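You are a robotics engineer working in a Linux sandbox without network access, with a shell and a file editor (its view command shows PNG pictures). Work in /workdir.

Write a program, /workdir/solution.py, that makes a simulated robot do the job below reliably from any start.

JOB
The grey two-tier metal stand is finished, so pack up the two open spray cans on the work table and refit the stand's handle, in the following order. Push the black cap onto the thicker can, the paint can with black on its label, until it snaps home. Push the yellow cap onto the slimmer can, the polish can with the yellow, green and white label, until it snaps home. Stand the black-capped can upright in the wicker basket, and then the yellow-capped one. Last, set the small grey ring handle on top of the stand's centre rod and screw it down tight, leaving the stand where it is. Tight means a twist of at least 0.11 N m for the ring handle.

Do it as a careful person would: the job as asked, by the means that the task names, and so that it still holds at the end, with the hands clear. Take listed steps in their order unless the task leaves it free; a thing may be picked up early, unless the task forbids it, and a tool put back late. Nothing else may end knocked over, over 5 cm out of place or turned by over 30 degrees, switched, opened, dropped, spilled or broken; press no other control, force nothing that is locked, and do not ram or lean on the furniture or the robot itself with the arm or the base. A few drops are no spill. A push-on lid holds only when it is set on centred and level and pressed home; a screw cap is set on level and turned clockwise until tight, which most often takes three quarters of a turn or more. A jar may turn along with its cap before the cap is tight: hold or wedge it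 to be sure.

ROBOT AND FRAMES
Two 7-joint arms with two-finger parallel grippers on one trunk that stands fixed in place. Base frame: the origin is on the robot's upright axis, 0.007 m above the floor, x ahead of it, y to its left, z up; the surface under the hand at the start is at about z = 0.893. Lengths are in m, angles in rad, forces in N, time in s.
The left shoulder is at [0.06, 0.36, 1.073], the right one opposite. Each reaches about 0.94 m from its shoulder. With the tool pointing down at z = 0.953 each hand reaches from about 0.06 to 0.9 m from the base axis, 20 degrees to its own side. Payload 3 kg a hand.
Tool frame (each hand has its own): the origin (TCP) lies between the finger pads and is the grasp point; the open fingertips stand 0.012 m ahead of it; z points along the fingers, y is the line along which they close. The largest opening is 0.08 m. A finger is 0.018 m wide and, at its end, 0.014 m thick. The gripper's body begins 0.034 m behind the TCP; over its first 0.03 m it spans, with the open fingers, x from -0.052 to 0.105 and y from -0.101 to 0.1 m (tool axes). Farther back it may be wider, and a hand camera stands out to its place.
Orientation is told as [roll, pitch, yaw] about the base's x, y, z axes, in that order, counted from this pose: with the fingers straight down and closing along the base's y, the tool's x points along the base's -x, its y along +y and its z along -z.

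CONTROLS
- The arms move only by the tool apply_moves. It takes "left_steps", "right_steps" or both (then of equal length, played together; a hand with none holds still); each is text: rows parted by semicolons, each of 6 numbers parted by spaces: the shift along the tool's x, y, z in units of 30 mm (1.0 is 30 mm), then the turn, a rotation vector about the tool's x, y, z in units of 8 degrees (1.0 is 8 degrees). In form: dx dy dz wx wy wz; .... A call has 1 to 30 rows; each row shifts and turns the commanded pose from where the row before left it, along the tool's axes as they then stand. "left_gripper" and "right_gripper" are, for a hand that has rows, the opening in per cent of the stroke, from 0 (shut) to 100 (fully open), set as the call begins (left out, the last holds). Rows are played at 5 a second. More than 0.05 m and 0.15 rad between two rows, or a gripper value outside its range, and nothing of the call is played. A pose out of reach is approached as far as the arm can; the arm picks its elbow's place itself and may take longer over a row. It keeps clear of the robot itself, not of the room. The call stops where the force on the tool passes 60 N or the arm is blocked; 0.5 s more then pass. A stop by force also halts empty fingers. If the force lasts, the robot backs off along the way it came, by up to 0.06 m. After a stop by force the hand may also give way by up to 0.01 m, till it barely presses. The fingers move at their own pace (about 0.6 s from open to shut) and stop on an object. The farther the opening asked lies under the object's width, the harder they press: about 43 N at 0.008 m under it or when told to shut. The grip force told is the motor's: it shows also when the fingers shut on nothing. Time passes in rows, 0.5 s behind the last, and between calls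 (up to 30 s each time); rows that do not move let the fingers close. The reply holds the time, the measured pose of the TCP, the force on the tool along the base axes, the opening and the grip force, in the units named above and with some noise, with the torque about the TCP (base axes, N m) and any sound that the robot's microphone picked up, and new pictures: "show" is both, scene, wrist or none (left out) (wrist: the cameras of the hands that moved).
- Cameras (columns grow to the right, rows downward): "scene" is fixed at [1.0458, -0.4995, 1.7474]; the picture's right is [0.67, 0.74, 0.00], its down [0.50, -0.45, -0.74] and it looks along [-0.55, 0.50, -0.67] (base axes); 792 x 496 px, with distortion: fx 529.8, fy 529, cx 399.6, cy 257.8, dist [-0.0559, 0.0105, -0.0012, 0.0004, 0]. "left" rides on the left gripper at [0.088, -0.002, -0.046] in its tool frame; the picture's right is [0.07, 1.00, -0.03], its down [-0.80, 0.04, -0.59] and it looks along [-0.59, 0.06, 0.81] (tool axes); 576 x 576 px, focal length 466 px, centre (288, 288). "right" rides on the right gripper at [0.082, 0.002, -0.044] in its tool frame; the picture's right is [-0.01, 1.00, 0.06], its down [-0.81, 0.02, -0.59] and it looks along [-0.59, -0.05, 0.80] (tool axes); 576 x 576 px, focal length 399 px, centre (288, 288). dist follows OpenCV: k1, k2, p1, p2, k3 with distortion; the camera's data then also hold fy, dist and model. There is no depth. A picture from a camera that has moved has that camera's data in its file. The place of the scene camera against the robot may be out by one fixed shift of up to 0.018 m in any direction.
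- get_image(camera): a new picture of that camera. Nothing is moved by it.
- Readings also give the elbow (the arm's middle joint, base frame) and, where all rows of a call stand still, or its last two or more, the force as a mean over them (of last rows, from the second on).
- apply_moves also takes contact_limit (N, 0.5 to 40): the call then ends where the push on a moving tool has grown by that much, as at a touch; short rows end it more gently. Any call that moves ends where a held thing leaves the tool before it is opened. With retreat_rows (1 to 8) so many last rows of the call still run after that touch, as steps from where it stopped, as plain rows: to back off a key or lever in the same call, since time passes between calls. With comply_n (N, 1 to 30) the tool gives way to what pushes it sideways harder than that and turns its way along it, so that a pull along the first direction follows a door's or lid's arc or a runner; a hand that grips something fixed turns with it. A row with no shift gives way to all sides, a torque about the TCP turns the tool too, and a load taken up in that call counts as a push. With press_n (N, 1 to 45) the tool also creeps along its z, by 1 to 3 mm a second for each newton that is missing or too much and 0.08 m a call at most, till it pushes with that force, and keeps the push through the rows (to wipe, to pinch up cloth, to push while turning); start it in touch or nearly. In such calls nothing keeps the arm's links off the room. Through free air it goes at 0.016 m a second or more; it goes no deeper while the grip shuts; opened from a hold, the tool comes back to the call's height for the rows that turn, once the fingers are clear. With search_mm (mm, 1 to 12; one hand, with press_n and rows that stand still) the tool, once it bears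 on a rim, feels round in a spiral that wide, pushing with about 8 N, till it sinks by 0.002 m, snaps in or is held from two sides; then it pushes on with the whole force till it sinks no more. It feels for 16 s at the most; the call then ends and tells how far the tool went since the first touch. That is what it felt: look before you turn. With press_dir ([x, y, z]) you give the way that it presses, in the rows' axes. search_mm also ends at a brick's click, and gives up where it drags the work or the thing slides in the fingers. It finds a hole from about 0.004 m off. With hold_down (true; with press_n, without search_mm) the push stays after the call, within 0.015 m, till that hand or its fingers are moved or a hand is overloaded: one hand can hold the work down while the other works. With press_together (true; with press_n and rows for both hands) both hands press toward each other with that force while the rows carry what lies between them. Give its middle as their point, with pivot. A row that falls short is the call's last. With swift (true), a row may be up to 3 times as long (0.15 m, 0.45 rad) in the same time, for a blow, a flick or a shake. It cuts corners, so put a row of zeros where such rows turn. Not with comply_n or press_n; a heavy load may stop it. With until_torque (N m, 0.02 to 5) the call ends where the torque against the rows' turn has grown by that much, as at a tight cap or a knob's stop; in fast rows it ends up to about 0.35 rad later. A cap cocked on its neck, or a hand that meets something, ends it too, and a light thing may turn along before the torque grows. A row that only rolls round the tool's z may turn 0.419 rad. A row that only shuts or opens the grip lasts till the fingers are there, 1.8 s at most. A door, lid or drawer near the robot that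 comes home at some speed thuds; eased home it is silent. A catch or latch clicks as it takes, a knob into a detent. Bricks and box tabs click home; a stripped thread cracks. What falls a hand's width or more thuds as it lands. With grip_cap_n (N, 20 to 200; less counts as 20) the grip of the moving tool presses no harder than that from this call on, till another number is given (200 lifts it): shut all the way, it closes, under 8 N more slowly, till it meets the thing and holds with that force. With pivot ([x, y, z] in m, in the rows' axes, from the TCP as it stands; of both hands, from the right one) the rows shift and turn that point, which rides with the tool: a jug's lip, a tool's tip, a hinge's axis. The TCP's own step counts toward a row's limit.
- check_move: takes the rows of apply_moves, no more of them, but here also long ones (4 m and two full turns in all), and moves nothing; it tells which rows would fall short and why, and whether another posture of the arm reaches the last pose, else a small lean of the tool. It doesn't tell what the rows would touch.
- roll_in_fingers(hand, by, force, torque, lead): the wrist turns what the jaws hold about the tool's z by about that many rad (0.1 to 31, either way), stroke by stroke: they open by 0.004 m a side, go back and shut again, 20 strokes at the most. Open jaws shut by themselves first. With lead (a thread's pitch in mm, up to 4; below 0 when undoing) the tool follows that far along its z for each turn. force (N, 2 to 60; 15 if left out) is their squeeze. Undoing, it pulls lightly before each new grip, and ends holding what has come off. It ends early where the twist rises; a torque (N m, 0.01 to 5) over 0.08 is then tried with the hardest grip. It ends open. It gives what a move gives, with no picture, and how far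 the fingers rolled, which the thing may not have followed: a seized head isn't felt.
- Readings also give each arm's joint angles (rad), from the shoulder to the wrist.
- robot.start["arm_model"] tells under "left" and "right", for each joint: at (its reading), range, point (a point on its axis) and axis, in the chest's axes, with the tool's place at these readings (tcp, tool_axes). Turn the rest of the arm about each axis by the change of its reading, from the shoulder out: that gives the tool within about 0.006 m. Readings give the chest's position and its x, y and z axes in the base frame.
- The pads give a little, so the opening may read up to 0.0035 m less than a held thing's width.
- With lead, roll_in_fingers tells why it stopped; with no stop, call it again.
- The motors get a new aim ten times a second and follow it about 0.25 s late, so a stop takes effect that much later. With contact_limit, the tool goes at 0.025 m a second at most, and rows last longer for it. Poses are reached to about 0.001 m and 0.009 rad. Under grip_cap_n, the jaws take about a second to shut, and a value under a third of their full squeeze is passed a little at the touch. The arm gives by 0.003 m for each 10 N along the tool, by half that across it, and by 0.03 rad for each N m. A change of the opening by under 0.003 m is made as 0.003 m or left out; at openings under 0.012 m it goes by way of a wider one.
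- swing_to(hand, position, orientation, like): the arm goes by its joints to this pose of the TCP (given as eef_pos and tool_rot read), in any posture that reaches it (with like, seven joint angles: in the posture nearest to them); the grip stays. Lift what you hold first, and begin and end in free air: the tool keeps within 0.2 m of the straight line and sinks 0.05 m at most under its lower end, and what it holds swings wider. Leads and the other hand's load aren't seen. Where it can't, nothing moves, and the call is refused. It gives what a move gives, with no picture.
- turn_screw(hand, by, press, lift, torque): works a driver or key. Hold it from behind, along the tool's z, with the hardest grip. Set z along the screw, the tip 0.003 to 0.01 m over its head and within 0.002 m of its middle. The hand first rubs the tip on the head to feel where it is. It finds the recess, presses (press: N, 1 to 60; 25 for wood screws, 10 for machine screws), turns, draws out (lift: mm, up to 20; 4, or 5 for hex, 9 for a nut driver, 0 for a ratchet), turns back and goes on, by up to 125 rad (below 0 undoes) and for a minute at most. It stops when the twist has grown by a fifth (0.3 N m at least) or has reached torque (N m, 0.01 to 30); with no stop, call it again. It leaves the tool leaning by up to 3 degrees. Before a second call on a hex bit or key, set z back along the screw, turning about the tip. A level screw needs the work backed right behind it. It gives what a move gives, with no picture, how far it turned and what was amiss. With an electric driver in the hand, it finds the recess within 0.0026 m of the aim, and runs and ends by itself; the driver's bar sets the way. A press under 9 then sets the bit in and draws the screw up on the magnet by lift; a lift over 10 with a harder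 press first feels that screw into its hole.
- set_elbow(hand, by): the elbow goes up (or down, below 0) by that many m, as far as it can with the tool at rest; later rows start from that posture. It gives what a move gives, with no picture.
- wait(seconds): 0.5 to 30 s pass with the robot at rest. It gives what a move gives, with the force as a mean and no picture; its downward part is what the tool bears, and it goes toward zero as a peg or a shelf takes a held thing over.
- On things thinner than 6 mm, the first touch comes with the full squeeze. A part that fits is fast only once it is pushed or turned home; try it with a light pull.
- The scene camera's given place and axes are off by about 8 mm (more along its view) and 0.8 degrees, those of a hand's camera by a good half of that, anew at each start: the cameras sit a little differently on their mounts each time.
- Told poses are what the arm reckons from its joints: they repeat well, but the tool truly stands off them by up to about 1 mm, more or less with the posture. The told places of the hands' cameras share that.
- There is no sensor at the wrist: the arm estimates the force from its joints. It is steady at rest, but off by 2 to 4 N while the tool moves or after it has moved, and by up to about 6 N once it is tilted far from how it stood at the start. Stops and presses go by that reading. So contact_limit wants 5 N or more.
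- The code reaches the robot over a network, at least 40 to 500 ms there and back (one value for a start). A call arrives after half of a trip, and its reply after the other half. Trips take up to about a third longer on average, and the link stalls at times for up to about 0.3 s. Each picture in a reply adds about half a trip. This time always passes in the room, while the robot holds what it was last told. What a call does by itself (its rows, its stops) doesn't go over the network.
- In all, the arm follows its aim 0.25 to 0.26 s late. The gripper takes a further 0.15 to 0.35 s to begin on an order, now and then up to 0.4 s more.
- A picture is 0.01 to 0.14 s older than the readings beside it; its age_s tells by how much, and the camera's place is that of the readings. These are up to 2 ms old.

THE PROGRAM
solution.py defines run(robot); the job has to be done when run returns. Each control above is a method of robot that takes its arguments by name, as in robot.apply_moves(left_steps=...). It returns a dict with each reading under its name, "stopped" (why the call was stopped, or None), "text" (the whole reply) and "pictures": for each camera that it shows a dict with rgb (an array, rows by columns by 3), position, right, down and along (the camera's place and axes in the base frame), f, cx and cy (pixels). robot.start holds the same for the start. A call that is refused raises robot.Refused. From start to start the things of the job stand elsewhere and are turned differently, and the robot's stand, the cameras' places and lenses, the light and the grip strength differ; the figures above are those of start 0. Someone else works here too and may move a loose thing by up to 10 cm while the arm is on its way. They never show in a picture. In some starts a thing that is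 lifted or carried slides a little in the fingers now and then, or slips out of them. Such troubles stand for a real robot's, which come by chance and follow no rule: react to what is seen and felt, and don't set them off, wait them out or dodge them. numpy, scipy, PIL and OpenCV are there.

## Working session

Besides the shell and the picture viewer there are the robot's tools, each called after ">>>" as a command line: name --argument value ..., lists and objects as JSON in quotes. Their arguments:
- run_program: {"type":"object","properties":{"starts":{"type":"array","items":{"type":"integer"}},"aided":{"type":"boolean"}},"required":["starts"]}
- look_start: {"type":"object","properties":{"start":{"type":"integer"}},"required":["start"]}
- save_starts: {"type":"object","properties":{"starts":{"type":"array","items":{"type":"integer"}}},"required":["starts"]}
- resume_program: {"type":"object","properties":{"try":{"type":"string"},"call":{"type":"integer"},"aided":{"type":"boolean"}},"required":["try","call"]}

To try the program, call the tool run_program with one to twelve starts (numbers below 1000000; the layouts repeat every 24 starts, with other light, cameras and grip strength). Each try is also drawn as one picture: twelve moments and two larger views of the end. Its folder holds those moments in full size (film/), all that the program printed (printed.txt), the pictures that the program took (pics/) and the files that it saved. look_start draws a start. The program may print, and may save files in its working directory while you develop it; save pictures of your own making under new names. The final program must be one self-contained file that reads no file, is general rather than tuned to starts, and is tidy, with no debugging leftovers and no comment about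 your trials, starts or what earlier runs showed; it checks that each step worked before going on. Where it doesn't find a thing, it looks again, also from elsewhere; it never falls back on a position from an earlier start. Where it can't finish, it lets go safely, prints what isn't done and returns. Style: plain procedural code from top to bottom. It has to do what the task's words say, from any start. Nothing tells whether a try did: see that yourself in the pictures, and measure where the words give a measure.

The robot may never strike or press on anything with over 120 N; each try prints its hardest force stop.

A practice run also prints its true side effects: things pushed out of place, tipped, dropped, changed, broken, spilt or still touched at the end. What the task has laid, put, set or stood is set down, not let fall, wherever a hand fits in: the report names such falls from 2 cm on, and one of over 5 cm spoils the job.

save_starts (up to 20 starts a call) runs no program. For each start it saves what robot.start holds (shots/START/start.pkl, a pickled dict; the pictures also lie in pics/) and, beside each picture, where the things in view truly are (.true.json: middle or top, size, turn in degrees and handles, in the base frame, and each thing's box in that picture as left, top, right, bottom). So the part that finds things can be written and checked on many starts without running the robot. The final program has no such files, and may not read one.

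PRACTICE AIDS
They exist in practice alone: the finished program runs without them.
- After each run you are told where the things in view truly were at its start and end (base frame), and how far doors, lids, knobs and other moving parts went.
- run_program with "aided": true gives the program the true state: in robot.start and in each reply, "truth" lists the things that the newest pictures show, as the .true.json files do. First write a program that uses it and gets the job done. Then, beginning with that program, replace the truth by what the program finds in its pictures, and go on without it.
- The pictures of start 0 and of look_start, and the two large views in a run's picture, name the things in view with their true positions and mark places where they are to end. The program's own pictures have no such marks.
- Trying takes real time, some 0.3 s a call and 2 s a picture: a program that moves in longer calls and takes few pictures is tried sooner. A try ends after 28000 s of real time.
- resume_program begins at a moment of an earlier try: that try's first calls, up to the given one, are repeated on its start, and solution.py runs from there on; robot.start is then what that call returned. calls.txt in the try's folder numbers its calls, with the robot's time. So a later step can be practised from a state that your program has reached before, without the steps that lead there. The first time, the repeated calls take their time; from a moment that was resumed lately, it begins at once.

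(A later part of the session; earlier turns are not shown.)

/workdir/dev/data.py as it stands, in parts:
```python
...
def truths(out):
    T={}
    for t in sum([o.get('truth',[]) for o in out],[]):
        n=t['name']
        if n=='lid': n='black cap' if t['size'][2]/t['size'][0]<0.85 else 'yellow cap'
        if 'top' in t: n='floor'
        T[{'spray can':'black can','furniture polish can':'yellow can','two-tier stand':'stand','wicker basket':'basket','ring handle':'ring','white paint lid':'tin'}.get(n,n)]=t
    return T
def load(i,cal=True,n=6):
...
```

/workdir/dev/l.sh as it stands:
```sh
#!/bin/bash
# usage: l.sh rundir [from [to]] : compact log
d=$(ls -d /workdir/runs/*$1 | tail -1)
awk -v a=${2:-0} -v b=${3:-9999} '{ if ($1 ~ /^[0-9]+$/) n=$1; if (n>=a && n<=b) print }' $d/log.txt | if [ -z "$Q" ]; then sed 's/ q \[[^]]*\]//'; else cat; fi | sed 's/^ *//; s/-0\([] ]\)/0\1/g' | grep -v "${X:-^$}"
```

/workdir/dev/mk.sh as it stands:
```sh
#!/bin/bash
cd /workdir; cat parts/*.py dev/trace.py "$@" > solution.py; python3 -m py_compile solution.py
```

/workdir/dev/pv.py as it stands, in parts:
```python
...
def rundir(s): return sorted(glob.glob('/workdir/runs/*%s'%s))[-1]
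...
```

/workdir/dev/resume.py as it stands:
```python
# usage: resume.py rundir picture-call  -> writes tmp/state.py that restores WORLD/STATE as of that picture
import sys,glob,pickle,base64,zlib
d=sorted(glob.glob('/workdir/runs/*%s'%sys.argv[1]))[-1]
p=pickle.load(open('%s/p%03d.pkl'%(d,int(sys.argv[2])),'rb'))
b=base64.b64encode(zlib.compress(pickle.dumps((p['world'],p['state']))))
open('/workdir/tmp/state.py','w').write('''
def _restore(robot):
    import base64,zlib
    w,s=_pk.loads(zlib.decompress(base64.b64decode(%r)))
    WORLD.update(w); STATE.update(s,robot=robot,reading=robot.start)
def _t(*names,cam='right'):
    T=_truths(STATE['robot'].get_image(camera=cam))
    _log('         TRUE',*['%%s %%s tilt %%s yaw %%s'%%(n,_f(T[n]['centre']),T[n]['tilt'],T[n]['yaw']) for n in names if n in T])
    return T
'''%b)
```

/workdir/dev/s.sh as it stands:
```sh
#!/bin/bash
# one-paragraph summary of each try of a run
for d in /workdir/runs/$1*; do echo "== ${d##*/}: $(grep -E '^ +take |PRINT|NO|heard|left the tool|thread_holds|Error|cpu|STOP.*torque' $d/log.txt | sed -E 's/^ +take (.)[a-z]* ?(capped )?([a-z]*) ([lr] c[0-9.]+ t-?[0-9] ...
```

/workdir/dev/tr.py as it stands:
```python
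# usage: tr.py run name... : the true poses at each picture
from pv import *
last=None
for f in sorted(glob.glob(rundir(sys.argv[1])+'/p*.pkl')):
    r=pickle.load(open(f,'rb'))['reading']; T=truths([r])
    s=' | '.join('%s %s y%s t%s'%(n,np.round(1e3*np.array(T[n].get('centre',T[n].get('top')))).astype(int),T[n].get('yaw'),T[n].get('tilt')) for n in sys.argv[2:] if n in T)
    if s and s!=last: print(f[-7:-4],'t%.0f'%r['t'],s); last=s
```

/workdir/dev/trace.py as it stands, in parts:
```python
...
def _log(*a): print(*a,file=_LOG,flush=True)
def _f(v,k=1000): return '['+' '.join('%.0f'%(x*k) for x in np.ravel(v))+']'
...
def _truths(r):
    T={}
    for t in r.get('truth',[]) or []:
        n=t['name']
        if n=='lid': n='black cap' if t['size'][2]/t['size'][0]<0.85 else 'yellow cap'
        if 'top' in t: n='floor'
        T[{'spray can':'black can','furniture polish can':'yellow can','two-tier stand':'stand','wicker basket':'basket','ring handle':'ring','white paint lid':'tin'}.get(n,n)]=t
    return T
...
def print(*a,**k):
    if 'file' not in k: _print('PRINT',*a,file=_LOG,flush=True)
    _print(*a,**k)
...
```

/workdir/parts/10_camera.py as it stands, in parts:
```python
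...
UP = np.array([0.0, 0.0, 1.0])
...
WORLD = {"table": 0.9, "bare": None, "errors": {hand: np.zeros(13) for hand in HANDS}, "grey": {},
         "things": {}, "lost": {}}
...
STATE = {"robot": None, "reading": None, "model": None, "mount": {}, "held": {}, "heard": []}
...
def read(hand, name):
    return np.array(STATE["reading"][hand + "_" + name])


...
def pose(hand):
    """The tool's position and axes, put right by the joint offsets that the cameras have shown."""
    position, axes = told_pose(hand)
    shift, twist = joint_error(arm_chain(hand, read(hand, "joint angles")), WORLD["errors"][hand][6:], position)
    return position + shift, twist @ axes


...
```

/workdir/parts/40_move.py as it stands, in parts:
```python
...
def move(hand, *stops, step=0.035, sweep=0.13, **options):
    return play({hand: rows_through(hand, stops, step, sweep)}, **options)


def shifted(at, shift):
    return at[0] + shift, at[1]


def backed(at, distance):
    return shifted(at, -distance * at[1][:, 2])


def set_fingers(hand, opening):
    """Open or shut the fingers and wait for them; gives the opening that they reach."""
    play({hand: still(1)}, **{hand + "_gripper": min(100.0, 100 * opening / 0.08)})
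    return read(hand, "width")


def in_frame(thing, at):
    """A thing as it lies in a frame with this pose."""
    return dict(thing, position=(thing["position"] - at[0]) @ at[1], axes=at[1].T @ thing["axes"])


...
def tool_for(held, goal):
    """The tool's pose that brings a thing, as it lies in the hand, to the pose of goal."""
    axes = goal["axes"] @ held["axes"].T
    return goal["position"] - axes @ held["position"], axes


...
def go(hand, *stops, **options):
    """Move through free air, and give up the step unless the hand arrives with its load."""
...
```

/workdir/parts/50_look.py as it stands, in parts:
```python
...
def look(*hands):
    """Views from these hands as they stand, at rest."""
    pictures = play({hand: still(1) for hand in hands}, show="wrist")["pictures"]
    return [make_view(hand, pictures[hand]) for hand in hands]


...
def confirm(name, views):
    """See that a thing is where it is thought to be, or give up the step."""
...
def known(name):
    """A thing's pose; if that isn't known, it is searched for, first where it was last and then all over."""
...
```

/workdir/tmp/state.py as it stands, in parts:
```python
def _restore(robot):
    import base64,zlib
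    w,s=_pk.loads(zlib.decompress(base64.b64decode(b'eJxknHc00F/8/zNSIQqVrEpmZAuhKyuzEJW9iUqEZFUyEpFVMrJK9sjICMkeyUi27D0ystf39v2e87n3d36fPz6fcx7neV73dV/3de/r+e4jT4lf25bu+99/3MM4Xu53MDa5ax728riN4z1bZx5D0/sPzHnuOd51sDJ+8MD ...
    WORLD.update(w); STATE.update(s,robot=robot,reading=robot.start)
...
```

>>> run_program --starts '[48,49,50,51,52,53]' --aided true

```text
start 48: the program ran to its end; ended at 595 s after 264 calls; force stops 0; side effects: none; picture: runs/027_start48/film.png
truly, at the start (base frame, m): spray can middle [0.857, -0.113, 0.984], turned 68.0 degrees; furniture polish can middle [0.667, 0.19, 0.997], turned -24.0 degrees; wicker basket top [0.588, -0.272, 0.9], turned -177.0 degrees; two-tier stand middle [0.562, 0.425, 1.043], turned 105.0 degrees; white paint lid middle [0.816, 0.261, 0.989], turned -163.0 degrees
truly, at the end (base frame, m): spray can middle [0.499, -0.313, 0.991], turned 52.0 degrees; furniture polish can middle [0.652, -0.253, 1.004], turned -8.0 degrees; wicker basket top [0.588, -0.272, 0.9], turned -177.0 degrees; two-tier stand middle [0.564, 0.426, 1.043], turned 94.0 degrees; ring handle middle [0.564, 0.426, 1.228], turned -44.0 degrees; lid middle [0.499, -0.313, 1.077], turned -64.0 degrees

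start 49: the program ran to its end; ended at 640 s after 300 calls; force stops 0; side effects: none; picture: runs/027_start49/film.png
truly, at the start (base frame, m): spray can middle [0.891, 0.033, 0.994], turned 164.0 degrees; furniture polish can middle [0.772, 0.085, 0.994], turned -106.0 degrees; wicker basket top [0.763, -0.52, 0.93], turned 76.0 degrees; two-tier stand middle [0.496, 0.433, 1.052], turned 179.0 degrees
truly, at the end (base frame, m): spray can middle [0.797, -0.378, 1.006], turned 176.0 degrees; furniture polish can middle [0.739, -0.608, 1.034], turned -152.0 degrees; two-tier stand middle [0.496, 0.433, 1.052], turned 177.0 degrees; ring handle middle [0.496, 0.433, 1.237], turned -31.0 degrees
Trying again, since the ring slipped out of the fingers.
Trying again, since the ring is not where it should be.

start 50: the program ran to its end; ended at 778 s after 318 calls; force stops 0; side effects: none; picture: runs/027_start50/film.png
truly, at the start (base frame, m): spray can middle [0.905, -0.229, 1.0], turned -53.0 degrees; furniture polish can middle [0.891, -0.093, 1.006], turned 41.0 degrees; wicker basket top [0.649, -0.576, 0.936], turned 55.0 degrees; two-tier stand middle [0.649, 0.356, 1.057], turned 100.0 degrees
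truly, at the end (base frame, m): spray can middle [0.68, -0.47, 1.02], turned 30.0 degrees; furniture polish can middle [0.599, -0.651, 1.045], turned 6.0 degrees; wicker basket top [0.649, -0.575, 0.936], turned 55.0 degrees; two-tier stand middle [0.647, 0.356, 1.057], turned -60.0 degrees; ring handle middle [0.647, 0.356, 1.242], turned 161.0 degrees; lid middle [0.607, -0.646, 1.139], turned 68.0 degrees

start 51: the program ran to its end; ended at 569 s after 256 calls; force stops 0; side effects: none; picture: runs/027_start51/film.png
truly, at the start (base frame, m): spray can middle [0.934, -0.139, 0.989], turned -108.0 degrees; furniture polish can middle [0.799, -0.046, 1.002], turned 140.0 degrees; wicker basket top [0.545, -0.357, 0.91], turned 174.0 degrees; two-tier stand middle [0.608, 0.356, 1.052], turned -91.0 degrees
truly, at the end (base frame, m): spray can middle [0.447, -0.381, 0.997], turned 47.0 degrees; furniture polish can middle [0.609, -0.398, 1.01], turned 59.0 degrees; two-tier stand middle [0.608, 0.356, 1.052], turned 9.0 degrees; ring handle middle [0.608, 0.356, 1.237], turned 63.0 degrees; lid middle [0.447, -0.381, 1.078], turned 84.0 degrees; lid middle [0.609, -0.398, 1.105], turned 124.0 degrees

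start 52: the program ran to its end; ended at 618 s after 274 calls; force stops 0; side effects: none; picture: runs/027_start52/film.png
truly, at the start (base frame, m): spray can middle [0.903, -0.186, 0.979], turned 159.0 degrees; furniture polish can middle [0.787, 0.168, 0.981], turned -68.0 degrees; wicker basket top [0.626, -0.322, 0.899], turned -179.0 degrees; two-tier stand middle [0.72, 0.414, 1.04], turned 176.0 degrees
truly, at the end (base frame, m): spray can middle [0.532, -0.361, 0.987], turned 18.0 degrees; furniture polish can middle [0.698, -0.364, 0.989], turned -143.0 degrees; wicker basket top [0.626, -0.322, 0.899], turned -179.0 degrees; two-tier stand middle [0.717, 0.415, 1.04], turned 165.0 degrees; lid middle [0.532, -0.361, 1.07], turned 5.0 degrees; ring handle middle [0.717, 0.415, 1.226], turned -52.0 degrees
Trying again, since the yellow cap did not go onto its can.

start 53: the program ran to its end; ended at 659 s after 281 calls; force stops 0; side effects: none; picture: runs/027_start53/film.png
truly, at the start (base frame, m): spray can middle [0.673, 0.03, 0.977], turned -156.0 degrees; furniture polish can middle [0.837, 0.019, 0.996], turned 167.0 degrees; wicker basket top [0.717, -0.553, 0.92], turned 94.0 degrees; two-tier stand middle [0.499, 0.38, 1.043], turned -175.0 degrees; lid middle [0.59, -0.108, 0.917], turned 122.0 degrees
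truly, at the end (base frame, m): spray can middle [0.71, -0.432, 0.993], turned -31.0 degrees; furniture polish can middle [0.777, -0.599, 1.026], turned -132.0 degrees; wicker basket top [0.717, -0.553, 0.92], turned 94.0 degrees; two-tier stand middle [0.5, 0.381, 1.043], turned -177.0 degrees; ring handle middle [0.5, 0.381, 1.228], turned -33.0 degrees
Trying again, since the yellow capped can is not where it should be.
Trying again, since the ring slipped out of the fingers.
```

```bash
cd /workdir; dev/s.sh 027
```

```text
== 027_start48: bcan r c0.8 t30|bcap l c0.5 t-0|56 press snap|ycap l c0.2 t-0|84 press snap|bcapped can r c2.0 t-80|ycapped can r c1.8 t-74|2 r r c0.5 t-0|211 t468 thread_holds<screw_ring<fit_ring l [562 422 1263] [0 0 -107] F [0 -1 -1] Tz0.16 w5.1 q [3 -2 -4 18 -1 15 -19]|212 t469 look<thread_holds<screw_ring r [491 252 1356] [-17 -37 81] F [-1 1 0] Tz0.13 w36.5 q [5 3 7 12 -3 10 -2]|213 t470 thread_holds<screw_ring<fit_ring l [562 423 1265] [0 0 -107] F [0 -2 -11] Tz0.04 w5.1 q [3 -2 -4 18 -1 16 -19]|214 t471 look<thread_holds<screw_ring r [491 252 1356] [-17 -37 81] F [-2 1 0] Tz0.13 w36.5 q [5 3 7 12 -3 10 -2]|215 t473 thread_holds<screw_ring<fit_ring l [562 422 1263] [0 0 -107] F [0 -1 -10] Tz0.00 w5.1
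== 027_start49: bcap l c1.7 t-45|nr|37 press snap|ycap l c0.7 t-30|65 press snap|bcapped can r c3.2 t-80|91 go pop|ycapped can r c2.7 t-68|r r c0.2 t0|165 go left the tool|! the ring slipped out of the fingers.|r r c0.9 t0|r r c0.2 t0|! the ring is not where it should be.|r r c0.2 t0|255 t533 thread_holds<screw_ring<fit_ring l [495 433 1271] [0 -0 -104] F [3 -0 -2] Tz0.06 w5.3 q [3 -4 -4 19 -1 16 -18]|256 t533 look<thread_holds<screw_ring r [430 246 1349] [-8 -31 77] F [0 -2 -5] Tz0.36 w35.5 q [4 3 8 13 -2 11 -2]|257 t535 thread_holds<screw_ring<fit_ring l [495 432 1274] [0 -0 -104] F [3 2 -8] Tz0.02 w5.3 q [3 -4 -4 19 -1 16 -18]|258 t536 look<thread_holds<screw_ring r [430 246 1349] [-8 -31 77] F [1 -2 -5]
== 027_start50: bcan r c0.9 t30|bcap r c0.5 t15|52 press snap|ycap r c1.3 t-45|85 press snap|bcapped can r c3.2 t-82|ycapped can r c3.6 t-72|r r c0.3 t0|r r c0.2 t0|215 t505 thread_holds<screw_ring<fit_ring l [648 356 1274] [0 -0 -114] F [1 1 1] Tz0.06 w5.3 q [3 1 -4 14 1 16 -20]|216 t506 look<thread_holds<screw_ring r [538 181 1357] [-15 -36 77] F [1 -1 1] Tz-0.13 w36.4 q [4 2 5 13 -1 9 -4]|217 t508 thread_holds<screw_ring<fit_ring l [648 356 1278] [-0 -0 -114] F [0 -1 -6] Tz0.00 w5.3 q [3 1 -4 14 1 16 -20]|218 t509 look<thread_holds<screw_ring r [538 181 1357] [-15 -36 77] F [1 -1 1] Tz-0.13 w36.4 q [4 2 5 13 -1 9 -4]|219 t511 thread_holds<screw_ring<fit_ring l [648 356 1274] [0 -0 -114] F [0 -2 -6] Tz0.0
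== 027_start51: bcap r c1.6 t-45|nr|39 press snap|ycap r c0.6 t-30|71 press snap|bcapped can r c2.8 t-76|ycapped can r c1.6 t-72|r r c1.2 t0|184 t404 thread_holds<screw_ring<fit_ring l [608 355 1270] [0 -0 -112] F [-1 -0 0] Tz-0.07 w5.3 q [4 -0 -4 16 -0 16 -19]|185 t405 look<thread_holds<screw_ring r [513 177 1362] [-7 -40 71] F [-2 -1 0] Tz-0.29 w36.3 q [-0 2 10 14 -1 9 -3]|186 t406 thread_holds<screw_ring<fit_ring l [608 355 1273] [0 0 -112] F [0 -0 -7] Tz-0.19 w5.3 q [4 -0 -3 16 -0 16 -19]|187 t407 look<thread_holds<screw_ring r [514 178 1362] [-7 -40 71] F [-2 -1 0] Tz-0.28 w36.3 q [-0 2 10 14 -1 9 -3]|188 t408 thread_holds<screw_ring<fit_ring l [607 356 1270] [0 0 -112] F [-1 -0 -6] Tz-0.13 w5.3 q [4 -
== 027_start52: bcan r c1.0 t-30|bcap r c0.6 t-30|73 press snap|ycap l c0.5 t-30|! the yellow cap did not go onto its can.|nr|116 press snap|bcapped can r c2.3 t-78|ycapped can r c2.5 t-66|r r c0.4 t0|232 t511 thread_holds<screw_ring<fit_ring l [720 414 1258] [0 -0 -115] F [0 -1 -0] Tz-0.10 w5.4 q [-0 4 -1 10 0 17 -21]|233 t512 look<thread_holds<screw_ring r [577 168 1343] [-15 -36 72] F [-0 -1 2] Tz-0.18 w35.6 q [2 3 7 13 -2 9 -3]|234 t514 thread_holds<screw_ring<fit_ring l [720 414 1262] [-0 -0 -115] F [1 -1 -9] Tz-0.04 w5.4 q [-0 4 -1 10 0 17 -21]|235 t514 look<thread_holds<screw_ring r [577 168 1343] [-15 -36 72] F [-0 -2 1] Tz-0.19 w35.6 q [2 3 7 13 -2 9 -3]|236 t516 thread_holds<screw_ring<fit_ring l 
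== 027_start53: bcap l c0.2 t-0|23 touch_down snap STOP 11 (left hand): touch|ycap l c1.4 t-45|58 press snap|bcapped can r c1.8 t-74|85 go pop, thud|ycapped can r c2.3 t-74|! the yellow capped can is not where it should be.|r r c0.5 t-0|r r c0.4 t0|174 go left the tool|! the ring slipped out of the fingers.|r r c0.4 t-0|T7|231 t539 thread_holds<screw_ring<fit_ring l [499 381 1264] [0 -1 -105] F [-1 2 -0] Tz0.16 w5.3 q [7 -4 -6 19 -2 16 -17]|232 t540 look<thread_holds<screw_ring r [425 186 1337] [-4 -31 73] F [-2 2 -1] Tz0.08 w35.5 q [1 1 9 15 1 10 -3]|233 t542 thread_holds<screw_ring<fit_ring l [500 381 1267] [-0 -1 -105] F [0 1 -9] Tz-0.10 w5.3 q [7 -4 -6 19 -2 16 -17]|234 t543 look<thread_holds<screw_ring
```

```bash
cd /workdir && sed -i 's/|thread_holds|/|holds: False|/' dev/s.sh; for s in 49:87 53:81; do dev/l.sh 027_start${s%:*} ${s#*:} $((${s#*:}+5)) | cut -c1-130; done; cd dev; python3 tr.py 027_start49 'black can' 'black cap' | sed -n '3,8p'; python3 tr.py 027_start53 'black can' 'black cap' | sed -n '3,8p'; cd ..; for s in 48 50 51; do echo; dev/l.sh 027_start$s | grep 'roll<' | awk '{print $1,$7,$10,$14,$15,$17,$18}' | paste -sd'|' | tr -d ']' ; done
```

```text
87 t204 take<take<pack_can r [890 30 1044] [2 80 -110] F [0 -3 -4] Tz0.40 w79.9
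88 t206 set_fingers<take<take r [890 29 1044] [2 80 -109] F [-1 -3 -4] Tz0.40 w66.7
89 t207 go<take<take r [889 29 1058] [-1 80 -113] F [1 -2 -10] Tz0.21 w66.7
91 t215 go<travel<hover r [794 -412 1159] [-4 73 -108] F [0 -2 -11] Tz0.18 w66.7 heard: pop
81 t210 set_fingers<take<take r [669 32 1023] [-1 74 147] F [2 1 -1] Tz0.01 w61.2
82 t212 go<take<take r [668 32 1036] [-1 74 147] F [0 0 -5] Tz0.23 w61.2
84 t222 go<travel<hover r [693 -209 1202] [-5 -32 34] F [0 1 -4] Tz0.08 w61.2
85 t228 go<travel<hover r [718 -461 1142] [-6 68 -92] F [0 1 -3] Tz0.08 w61.0 heard: pop, thud
021 t82 black can [891  33 994] y164.0 t0 | black cap [ 891   34 1151] y-25.0 t0
029 t94 black can [893  35 994] y164.0 t0 | black cap [ 893   35 1080] y-25.0 t0
042 t119 black can [893  35 994] y164.0 t0 | black cap [ 893   35 1079] y-25.0 t0
072 t174 black can [893  35 994] y164.0 t0
085 t199 black can [893  35 994] y164.0 t0 | black cap [ 893   35 1079] y-25.0 t0
094 t221 black can [ 792 -412 1103] y175.0 t8 | black cap [ 798 -398 1189] y-14.0 t9
011 t62 black can [673  30 977] y-156.0 t0 | black cap [ 590 -108  917] y122.0 t0
020 t80 black can [673  30 977] y-156.0 t0 | black cap [ 673   31 1126] y122.0 t0
028 t94 black can [674  28 977] y-156.0 t0 | black cap [ 674   28 1055] y122.0 t0
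065 t176 black can [674  28 977] y-156.0 t0
078 t204 black can [674  28 977] y-156.0 t0 | black cap [ 674   28 1055] y122.0 t0
088 t235 black can [ 716 -457 1094] y-28.0 t3 | black cap [ 566 -278  917] y-145.0 t180

209 1263 -107 15 Tz0.20  |220 1266 -96 19 Tz0.05  |221 1266 -108 13 Tz-0.05  |227 1265 36 0 Tz0.09 STOP 9|229 1265 27 14 Tz0.08  |231 1265 -107 16 Tz0.15  |237 1264 -96 17 Tz0.15  |238 1265 -107 16 Tz0.09  |244 1265 23 1 Tz0.10 STOP 10|246 1264 16 18 Tz-0.05  |248 1264 -14 2 Tz0.18 STOP 7|250 1264 -22 16 Tz0.20  |252 1264 -40 1 Tz0.14 STOP 5|254 1264 -43 2 Tz0.12 STOP 6|256 1264 -45 0 Tz0.08 STOP 3

213 1273 -114 16 Tz0.05  |224 1275 -102 16 Tz-0.02  |225 1274 -114 16 Tz-0.14  |231 1275 -103 15 Tz0.05  |232 1275 -114 16 Tz-0.05  |238 1273 -103 15 Tz-0.12  |239 1273 -114 14 Tz-0.03  |245 1270 -102 13 Tz0.07  |246 1270 -114 18 Tz0.16  |252 1270 58 1 Tz-0.09 STOP 3|254 1270 51 17 Tz0.00  |256 1270 15 0 Tz0.05 STOP 8|258 1270 7 17 Tz0.14  |260 1270 -114 15 Tz-0.01  |266 1268 63 0 Tz0.01 STOP 2|268 1268 56 16 Tz0.14  |270 1268 -114 16 Tz0.10  |276 1268 56 0 Tz0.03 STOP 3|278 1267 49 16 Tz0.13  |280 1267 -114 16 Tz0.11  |286 1267 57 0 Tz-0.02 STOP 3|288 1267 49 0 Tz0.03 STOP 8|290 1267 41 16 Tz0.14  |292 1266 -113 17 Tz0.15  |298 1266 45 0 Tz-0.06 STOP 5|300 1265 40 2 Tz0.02 STOP 7|302 1265 32 16 Tz0.14  |304 1255 19 -1 Tz-0.10 STOP 4|306 1242 -38 0 Tz0.03 STOP 11|308 1242 -44 2 Tz0.00 STOP 7|310 1242 -49 2 Tz0.07 STOP 6

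182 1270 -112 16 Tz-0.04  |193 1272 63 1 Tz-0.02 STOP 3|195 1272 55 19 Tz-0.09  |197 1272 -112 18 Tz-0.07  |203 1271 -101 16 Tz-0.22  |204 1271 -112 0 Tz-0.04 STOP 2|206 1271 -119 17 Tz-0.15  |212 1270 -86 1 Tz-0.10 STOP 28|214 1270 -94 15 Tz-0.08  |216 1270 -112 17 Tz-0.14  |222 1270 -48 0 Tz0.01 STOP 23|224 1269 -54 0 Tz0.05 STOP 7|226 1269 -62 16 Tz0.07  |228 1269 -112 15 Tz0.12  |234 1269 20 0 Tz0.00 STOP 10|236 1268 13 16 Tz0.17  |238 1268 -112 18 Tz0.19  |244 1268 66 2 Tz-0.25 STOP 2|246 1268 63 2 Tz-0.08 STOP 3|248 1268 63 0 Tz0.04 STOP 3
```

View /workdir/runs/027_start53/film.png

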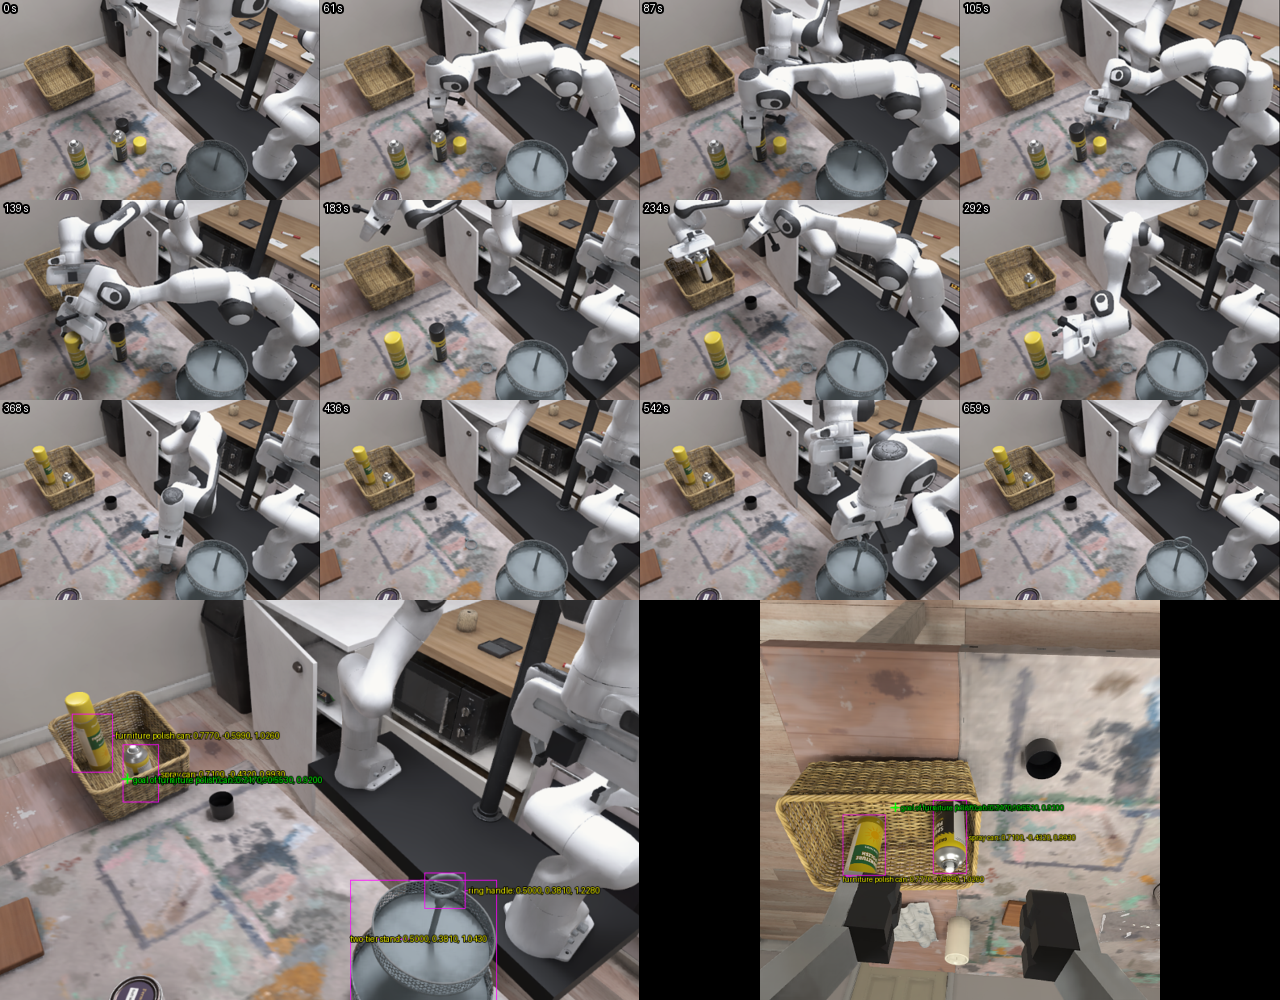

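```bash
cd /workdir; grep -H heard runs/026_start53/log.txt runs/023*/log.txt runs/019*/log.txt 2>/dev/null | sed 's/ q \[[^]]*\]//; s/runs.//;s/.log.txt//' | cut -c1-150; cd dev; python3 - <<'EOF'
from pv import *
for r,n in (('027_start49',85),('027_start53',78),('027_start53',11),('027_start48',39)):
    import os
    f='%s/p%03d.pkl'%(rundir(r),n)
    if not os.path.exists(f): continue
    T=truths([pickle.load(open(f,'rb'))['reading']])
    print(r,{k:T[k]['size'] for k in T if 'ca' in k[-3:]})
EOF
cd ..; for s in 48 49 50 51 52 53; do dev/l.sh 027_start$s | grep -E 'touch_down<set_cap.*STOP|set_fingers<take' | awk '{printf "%s:%s ",$1,$15}' | cut -c1-110; echo; done; dev/l.sh 027_start53 22 24 | cut -c1-120;  dev/l.sh 027_start49 35 37 | cut -c1-120
```

```text
026_start53: 23 t86 touch_down<set_cap_on<cap_can l [673 30 1053] [-0 0 -30] F [-0 1 -1] Tz0.12 w61.5 heard: snap STOP 12 (left hand): touch
026_start53: 57 t158 press<snap_cap<cap_can l [836 21 1135] [0 -32 -23] F [6 -1 45] Tz-0.02 w0.0 heard: snap
019_start36: 22 t85 press<cap_can r [882 -224 1060] [-0 -32 15] F [-1 -2 44] Tz-0.18 w62.6 heard: snap
019_start36: 40 t120 press<cap_can r [685 64 1083] [-0 -14 60] F [1 1 45] Tz-0.13 w57.1 heard: snap
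019_start36: 41 t122 press<cap_can r [684 62 1084] [-0 -13 60] F [0 -1 1] Tz-0.27 w57.1 heard: pop
019_start44: 23 t86 press<cap_can r [795 -10 1078] [-0 -32 30] F [1 -2 45] Tz0.12 w67.6 heard: snap
019_start44: 41 t120 press<cap_can r [638 -129 1090] [-0 0 45] F [3 2 45] Tz0.03 w59.8 heard: snap
019_start44: 94 t231 go<travel<set_down r [552 -340 1125] [1 0 19] F [-2 -1 1] Tz0.11 w60.3 heard: pop
019_start47: 22 t84 press<cap_can r [834 -73 1095] [1 -32 14] F [4 -1 44] Tz-0.14 w68.0 heard: snap
019_start47: 40 t117 press<cap_can r [621 131 1095] [0 -15 45] F [6 3 42] Tz-0.15 w56.2 heard: snap
019_start47: 64 t161 go<lift<pack_can r [832 -74 1110] [-0 -30 15] F [0 0 -2] Tz-0.11 w68.0 heard: pop
027_start49 {'black can': [0.068, 0.068, 0.183], 'yellow can': [0.054, 0.054, 0.183], 'black cap': [0.068, 0.068, 0.053], 'yellow cap': [0.054, 0.054, 0.049]}
027_start53 {'black can': [0.062, 0.062, 0.167], 'yellow can': [0.06, 0.06, 0.206], 'black cap': [0.062, 0.062, 0.048], 'yellow cap': [0.06, 0.06, 0.055]}
027_start53 {'black can': [0.062, 0.062, 0.167], 'yellow can': [0.06, 0.06, 0.206], 'black cap': [0.062, 0.062, 0.048], 'yellow cap': [0.06, 0.06, 0.055]}
15:Tz0.30 34:Tz-0.09 43:Tz0.11 64:Tz-0.07 73:Tz0.15 107:Tz0.18 142:Tz0.27 165:Tz0.30 176:Tz0.05 183:Tz0.33 

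14:Tz0.43 24:Tz0.20 45:Tz0.31 54:Tz0.39 88:Tz0.40 123:Tz0.08 148:Tz0.27 185:Tz0.17 191:Tz0.24 202:Tz0.12 225:T

15:Tz-0.17 32:Tz0.02 41:Tz0.01 62:Tz0.14 72:Tz0.17 108:Tz0.03 146:Tz0.26 169:Tz-0.16 180:Tz-0.05 187:Tz0.08 

15:Tz-0.06 26:Tz-0.21 50:Tz-0.16 60:Tz-0.05 94:Tz-0.54 132:Tz-0.24 156:Tz-0.10 

37:Tz0.08 53:Tz0.10 62:Tz0.10 83:Tz0.06 103:Tz0.08 139:Tz-0.19 178:Tz-0.06 202:Tz-0.15 

14:Tz0.17 23:Tz0.10 36:Tz0.24 46:Tz0.24 81:Tz0.01 117:Tz0.20 151:Tz0.23 163:Tz0.01 170:Tz0.22 193:Tz0.19 199:T

22 t84 touch_down<set_cap_on<cap_can l [673 31 1066] [0 0 -30] F [0 1 -1] Tz0.01 w61.5
23 t87 touch_down<set_cap_on<cap_can l [673 29 1052] [0 0 -30] F [0 0 -1] Tz0.10 w61.5 heard: snap STOP 11 (left hand): 
24 t88 check_load<touch_down<set_cap_on l [673 29 1052] [0 0 -30] F [0 -1 -2] Tz0.12 w61.5
35 t103 touch_down<snap_cap<cap_can l [889 35 1132] [-1 45 -173] F [-1 1 0] Tz0.23 w0.0
36 t105 touch_down<snap_cap<cap_can l [889 35 1122] [0 45 -173] F [0 1 2] Tz0.20 w0.0 STOP 10 (left hand): touch
37 t108 press<snap_cap<cap_can l [887 34 1120] [1 47 -172] F [-2 1 25] Tz0.24 w0.0 heard: snap
```

```bash
cd /workdir && python3 dev/resume.py 027_start49 85 && cat > tmp/x.py <<'EOF'
DZ=0.010
def _rel(h,c):
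    T=_truths(STATE['robot'].get_image(camera='scene')); p,R=pose(h)
    _log('      REL',*['%s t%s'%(_f((np.array(T[n]['centre'])-p)@R),T[n]['tilt']) for n in (c+' can',c+' cap') if n in T])
def _run(robot):
    _restore(robot); h='right'; name='black capped can'
    at=shifted(backed(pose(h),-0.085),UP*DZ)
    at=tool_for(in_frame(known(name),at),confirm(name,look(h)))
    go(h,backed(at,0.07),step=0.01); move(h,at,step=0.01,contact_limit=8); set_fingers(h,0); _rel(h,'black')
    del WORLD['things'][name]
    move(h,shifted(at,UP*0.014),step=0.005); _rel(h,'black')
    for k in range(14):
        move(h,shifted(at,UP*0.11+np.array([-0.06,-0.2,0])*(1-k%2)),step=0.03); _rel(h,'black')
        if read(h,'width')<0.03: break
EOF
dev/mk.sh tmp/state.py tmp/x.py
```

```text
(no output)
```

>>> resume_program --try "027_start49" --call 85 --aided true

```text
start 49: the program ran to its end; ended at 246 s after 35 calls; force stops 0; side effects: spray paint is still touched; spray paint/cap is still touched; picture: runs/028_start49/film.png
truly, at the start (base frame, m): spray can middle [0.891, 0.033, 0.994], turned 164.0 degrees; furniture polish can middle [0.772, 0.085, 0.994], turned -106.0 degrees; wicker basket top [0.763, -0.52, 0.93], turned 76.0 degrees; two-tier stand middle [0.496, 0.433, 1.052], turned 179.0 degrees
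truly, at the end (base frame, m): spray can middle [0.891, 0.035, 1.103], turned 165.0 degrees; furniture polish can middle [0.772, 0.085, 0.994], turned -106.0 degrees; two-tier stand middle [0.496, 0.433, 1.052], turned 179.0 degrees; lid middle [0.891, 0.035, 1.188], turned -25.0 degrees; lid middle [0.772, 0.085, 1.08], turned 7.0 degrees; white paint lid middle [0.928, 0.315, 0.999], turned 159.0 degrees; white paint tin middle [0.928, 0.315, 0.949], turned 159.0 degrees; zip bag middle [1.122, 0.178, 0.905], its own corners [[1.229, 0.114, 0.911], [1.176, 0.29, 0.91], [1.016, 0.243, 0.91], [1.069, 0.067, 0.91]], 100% lying open; wooden plaque middle [1.212, -0.096, 0.911], turned 75.0 degrees
```

```bash
cd /workdir && dev/l.sh 028_start49 4 | sed -E 's/ [a-z_<]+ r .* F / /; s/Tz[^ ]* //' | paste - - | cut -c1-140; cat runs/028_start49/calls.txt | wc -l
```

```text
4 t207 [-1 -2 -4] w67.0	REL [-57 1 18] t0 [26 0 3] t0
5 t208 [-1 -2 -12] w67.0	REL [-57 0 18] t0 [27 0 4] t0
6 t210 [-1 -2 -10] w67.0	REL [-59 1 18] t0 [26 0 3] t0
7 t215 [-1 -2 -10] w67.0	REL [-57 -1 19] t0 [27 -2 5] t0
8 t217 [-1 -3 -11] w67.0	REL [-57 2 16] t0 [27 2 2] t0
9 t220 [-1 -3 -10] w67.0	REL [-57 -1 18] t0 [27 -1 3] t0
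10 t222 [-1 -2 -12] w67.0	REL [-57 1 17] t0 [26 0 2] t0
11 t225 [0 -2 -9] w67.0	REL [-59 2 17] t0 [26 2 1] t0
12 t227 [2 -1 -13] w67.0	REL [-58 2 17] t0 [27 1 2] t0
13 t230 [0 -2 -10] w67.0	REL [-57 -2 19] t0 [28 -2 4] t0
14 t232 [0 -4 -11] w67.0	REL [-57 1 18] t0 [26 0 3] t0
15 t235 [-1 -2 -10] w67.0	REL [-57 -3 20] t0 [28 -3 6] t0
16 t238 [-1 -3 -13] w67.0	REL [-58 1 17] t0 [27 0 3] t0
17 t240 [1 -3 -13] w67.0	REL [-58 1 17] t0 [27 0 3] t0
18 t243 [-2 -1 -9] w67.0	REL [-58 0 18] t0 [26 0 3] t0
19 t245 [0 -3 -10] w67.0	REL [-59 0 17] t0 [26 1 3] t0
cpu 1	
120
```

```bash
cd /workdir && sed -i 's/^DZ=.*/DZ=-0.012/' tmp/x.py && dev/mk.sh tmp/state.py tmp/x.py; Q=1 dev/l.sh 027_start49 88 101 | grep -v 'remember\|look\|point_c' | cut -c1-170
```

```text
88 t206 set_fingers<take<take r [890 29 1044] [2 80 -109] F [-1 -3 -4] Tz0.40 w66.7 q [3 12 0 7 15 8 14]
89 t207 go<take<take r [889 29 1058] [-1 80 -113] F [1 -2 -10] Tz0.21 w66.7 q [3 11 0 7 15 8 14]
91 t215 go<travel<hover r [794 -412 1159] [-4 73 -108] F [0 -2 -11] Tz0.18 w66.7 q [-2 6 -2 12 13 16 13] heard: pop
measure_load: [-141.8 0.0 25.5] sup 0 | black capped can [786 -429 1014] m-1.00 s1.021 err[-0.4 -2.6 1.3] tilt 9.8/8 
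95 t226 touch_down<pack_can<persist r [795 -413 1076] [-7 74 -111] F [0 -2 -11] Tz0.36 w66.7 q [-2 7 -2 13 14 16 11]
96 t228 touch_down<pack_can<persist r [795 -413 1066] [-6 75 -110] F [0 -1 -7] Tz0.21 w66.7 q [-2 7 -2 13 14 16 11] STOP 8 (right hand): touch
97 t229 check_load<touch_down<pack_can r [795 -414 1066] [-7 75 -111] F [0 0 -9] Tz0.24 w66.7 q [-2 7 -2 13 14 16 11]
98 t230 set_fingers<let_go<pack_can r [795 -414 1066] [-7 75 -111] F [-1 -3 -6] Tz0.16 w79.7 q [-2 7 -2 13 14 16 11]
99 t232 let_go<pack_can<persist r [790 -432 1071] [-7 75 -111] F [-1 -2 -6] Tz0.12 w79.7 q [-3 7 -2 13 14 16 11]
100 t233 let_go<pack_can<persist r [777 -488 1086] [-7 75 -111] F [-1 -1 -7] Tz0.23 w79.7 q [-4 8 -2 12 13 17 12]
```

>>> resume_program --try "027_start49" --call 85 --aided true

```text
start 49: the program ran to its end; ended at 219 s after 15 calls; force stops 0; side effects: spray paint tipped; picture: runs/029_start49/film.png
truly, at the start (base frame, m): spray can middle [0.891, 0.033, 0.994], turned 164.0 degrees; furniture polish can middle [0.772, 0.085, 0.994], turned -106.0 degrees; wicker basket top [0.763, -0.52, 0.93], turned 76.0 degrees; two-tier stand middle [0.496, 0.433, 1.052], turned 179.0 degrees
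truly, at the end (base frame, m): spray can middle [0.893, 0.036, 0.936], turned 158.0 degrees; furniture polish can middle [0.772, 0.085, 0.994], turned -106.0 degrees; two-tier stand middle [0.496, 0.433, 1.052], turned 179.0 degrees; lid middle [0.772, 0.085, 1.08], turned 7.0 degrees; lid middle [0.861, -0.044, 0.936], turned -22.0 degrees; white paint lid middle [0.928, 0.315, 0.999], turned 159.0 degrees; white paint tin middle [0.928, 0.315, 0.949], turned 159.0 degrees; zip bag middle [1.122, 0.178, 0.905], its own corners [[1.229, 0.114, 0.911], [1.176, 0.29, 0.91], [1.016, 0.243, 0.91], [1.069, 0.067, 0.91]], 100% lying open; wooden plaque middle [1.212, -0.096, 0.911], turned 75.0 degrees
```

```bash
cd /workdir && dev/l.sh 029_start49 4 | sed -E 's/ [a-z_<]+ r .* F / /; s/Tz[^ ]* //' | paste - - | cut -c1-140
```

```text
4 t207 [0 -3 -5] w67.0	REL [-34 1 14] t0 [49 0 -1] t0
5 t208 [-1 -4 -12] w67.0	REL [-35 0 14] t0 [49 0 -1] t0
6 t211 [0 -1 -11] w67.0	REL [-35 0 14] t0 [49 0 -1] t0
7 t214 [-1 -3 -11] w67.0	REL [-34 0 14] t0 [51 0 -1] t0
8 t216 [-2 -2 -11] w66.7	REL [-38 1 15] t0 [47 0 -1] t0
9 t219 [0 -2 -4] w0.0 heard: thud, thud STOP 7 (right hand): the held thing left the tool	REL [-204 1 43] t90 [-218 0 -41] t90
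cpu 0	
```

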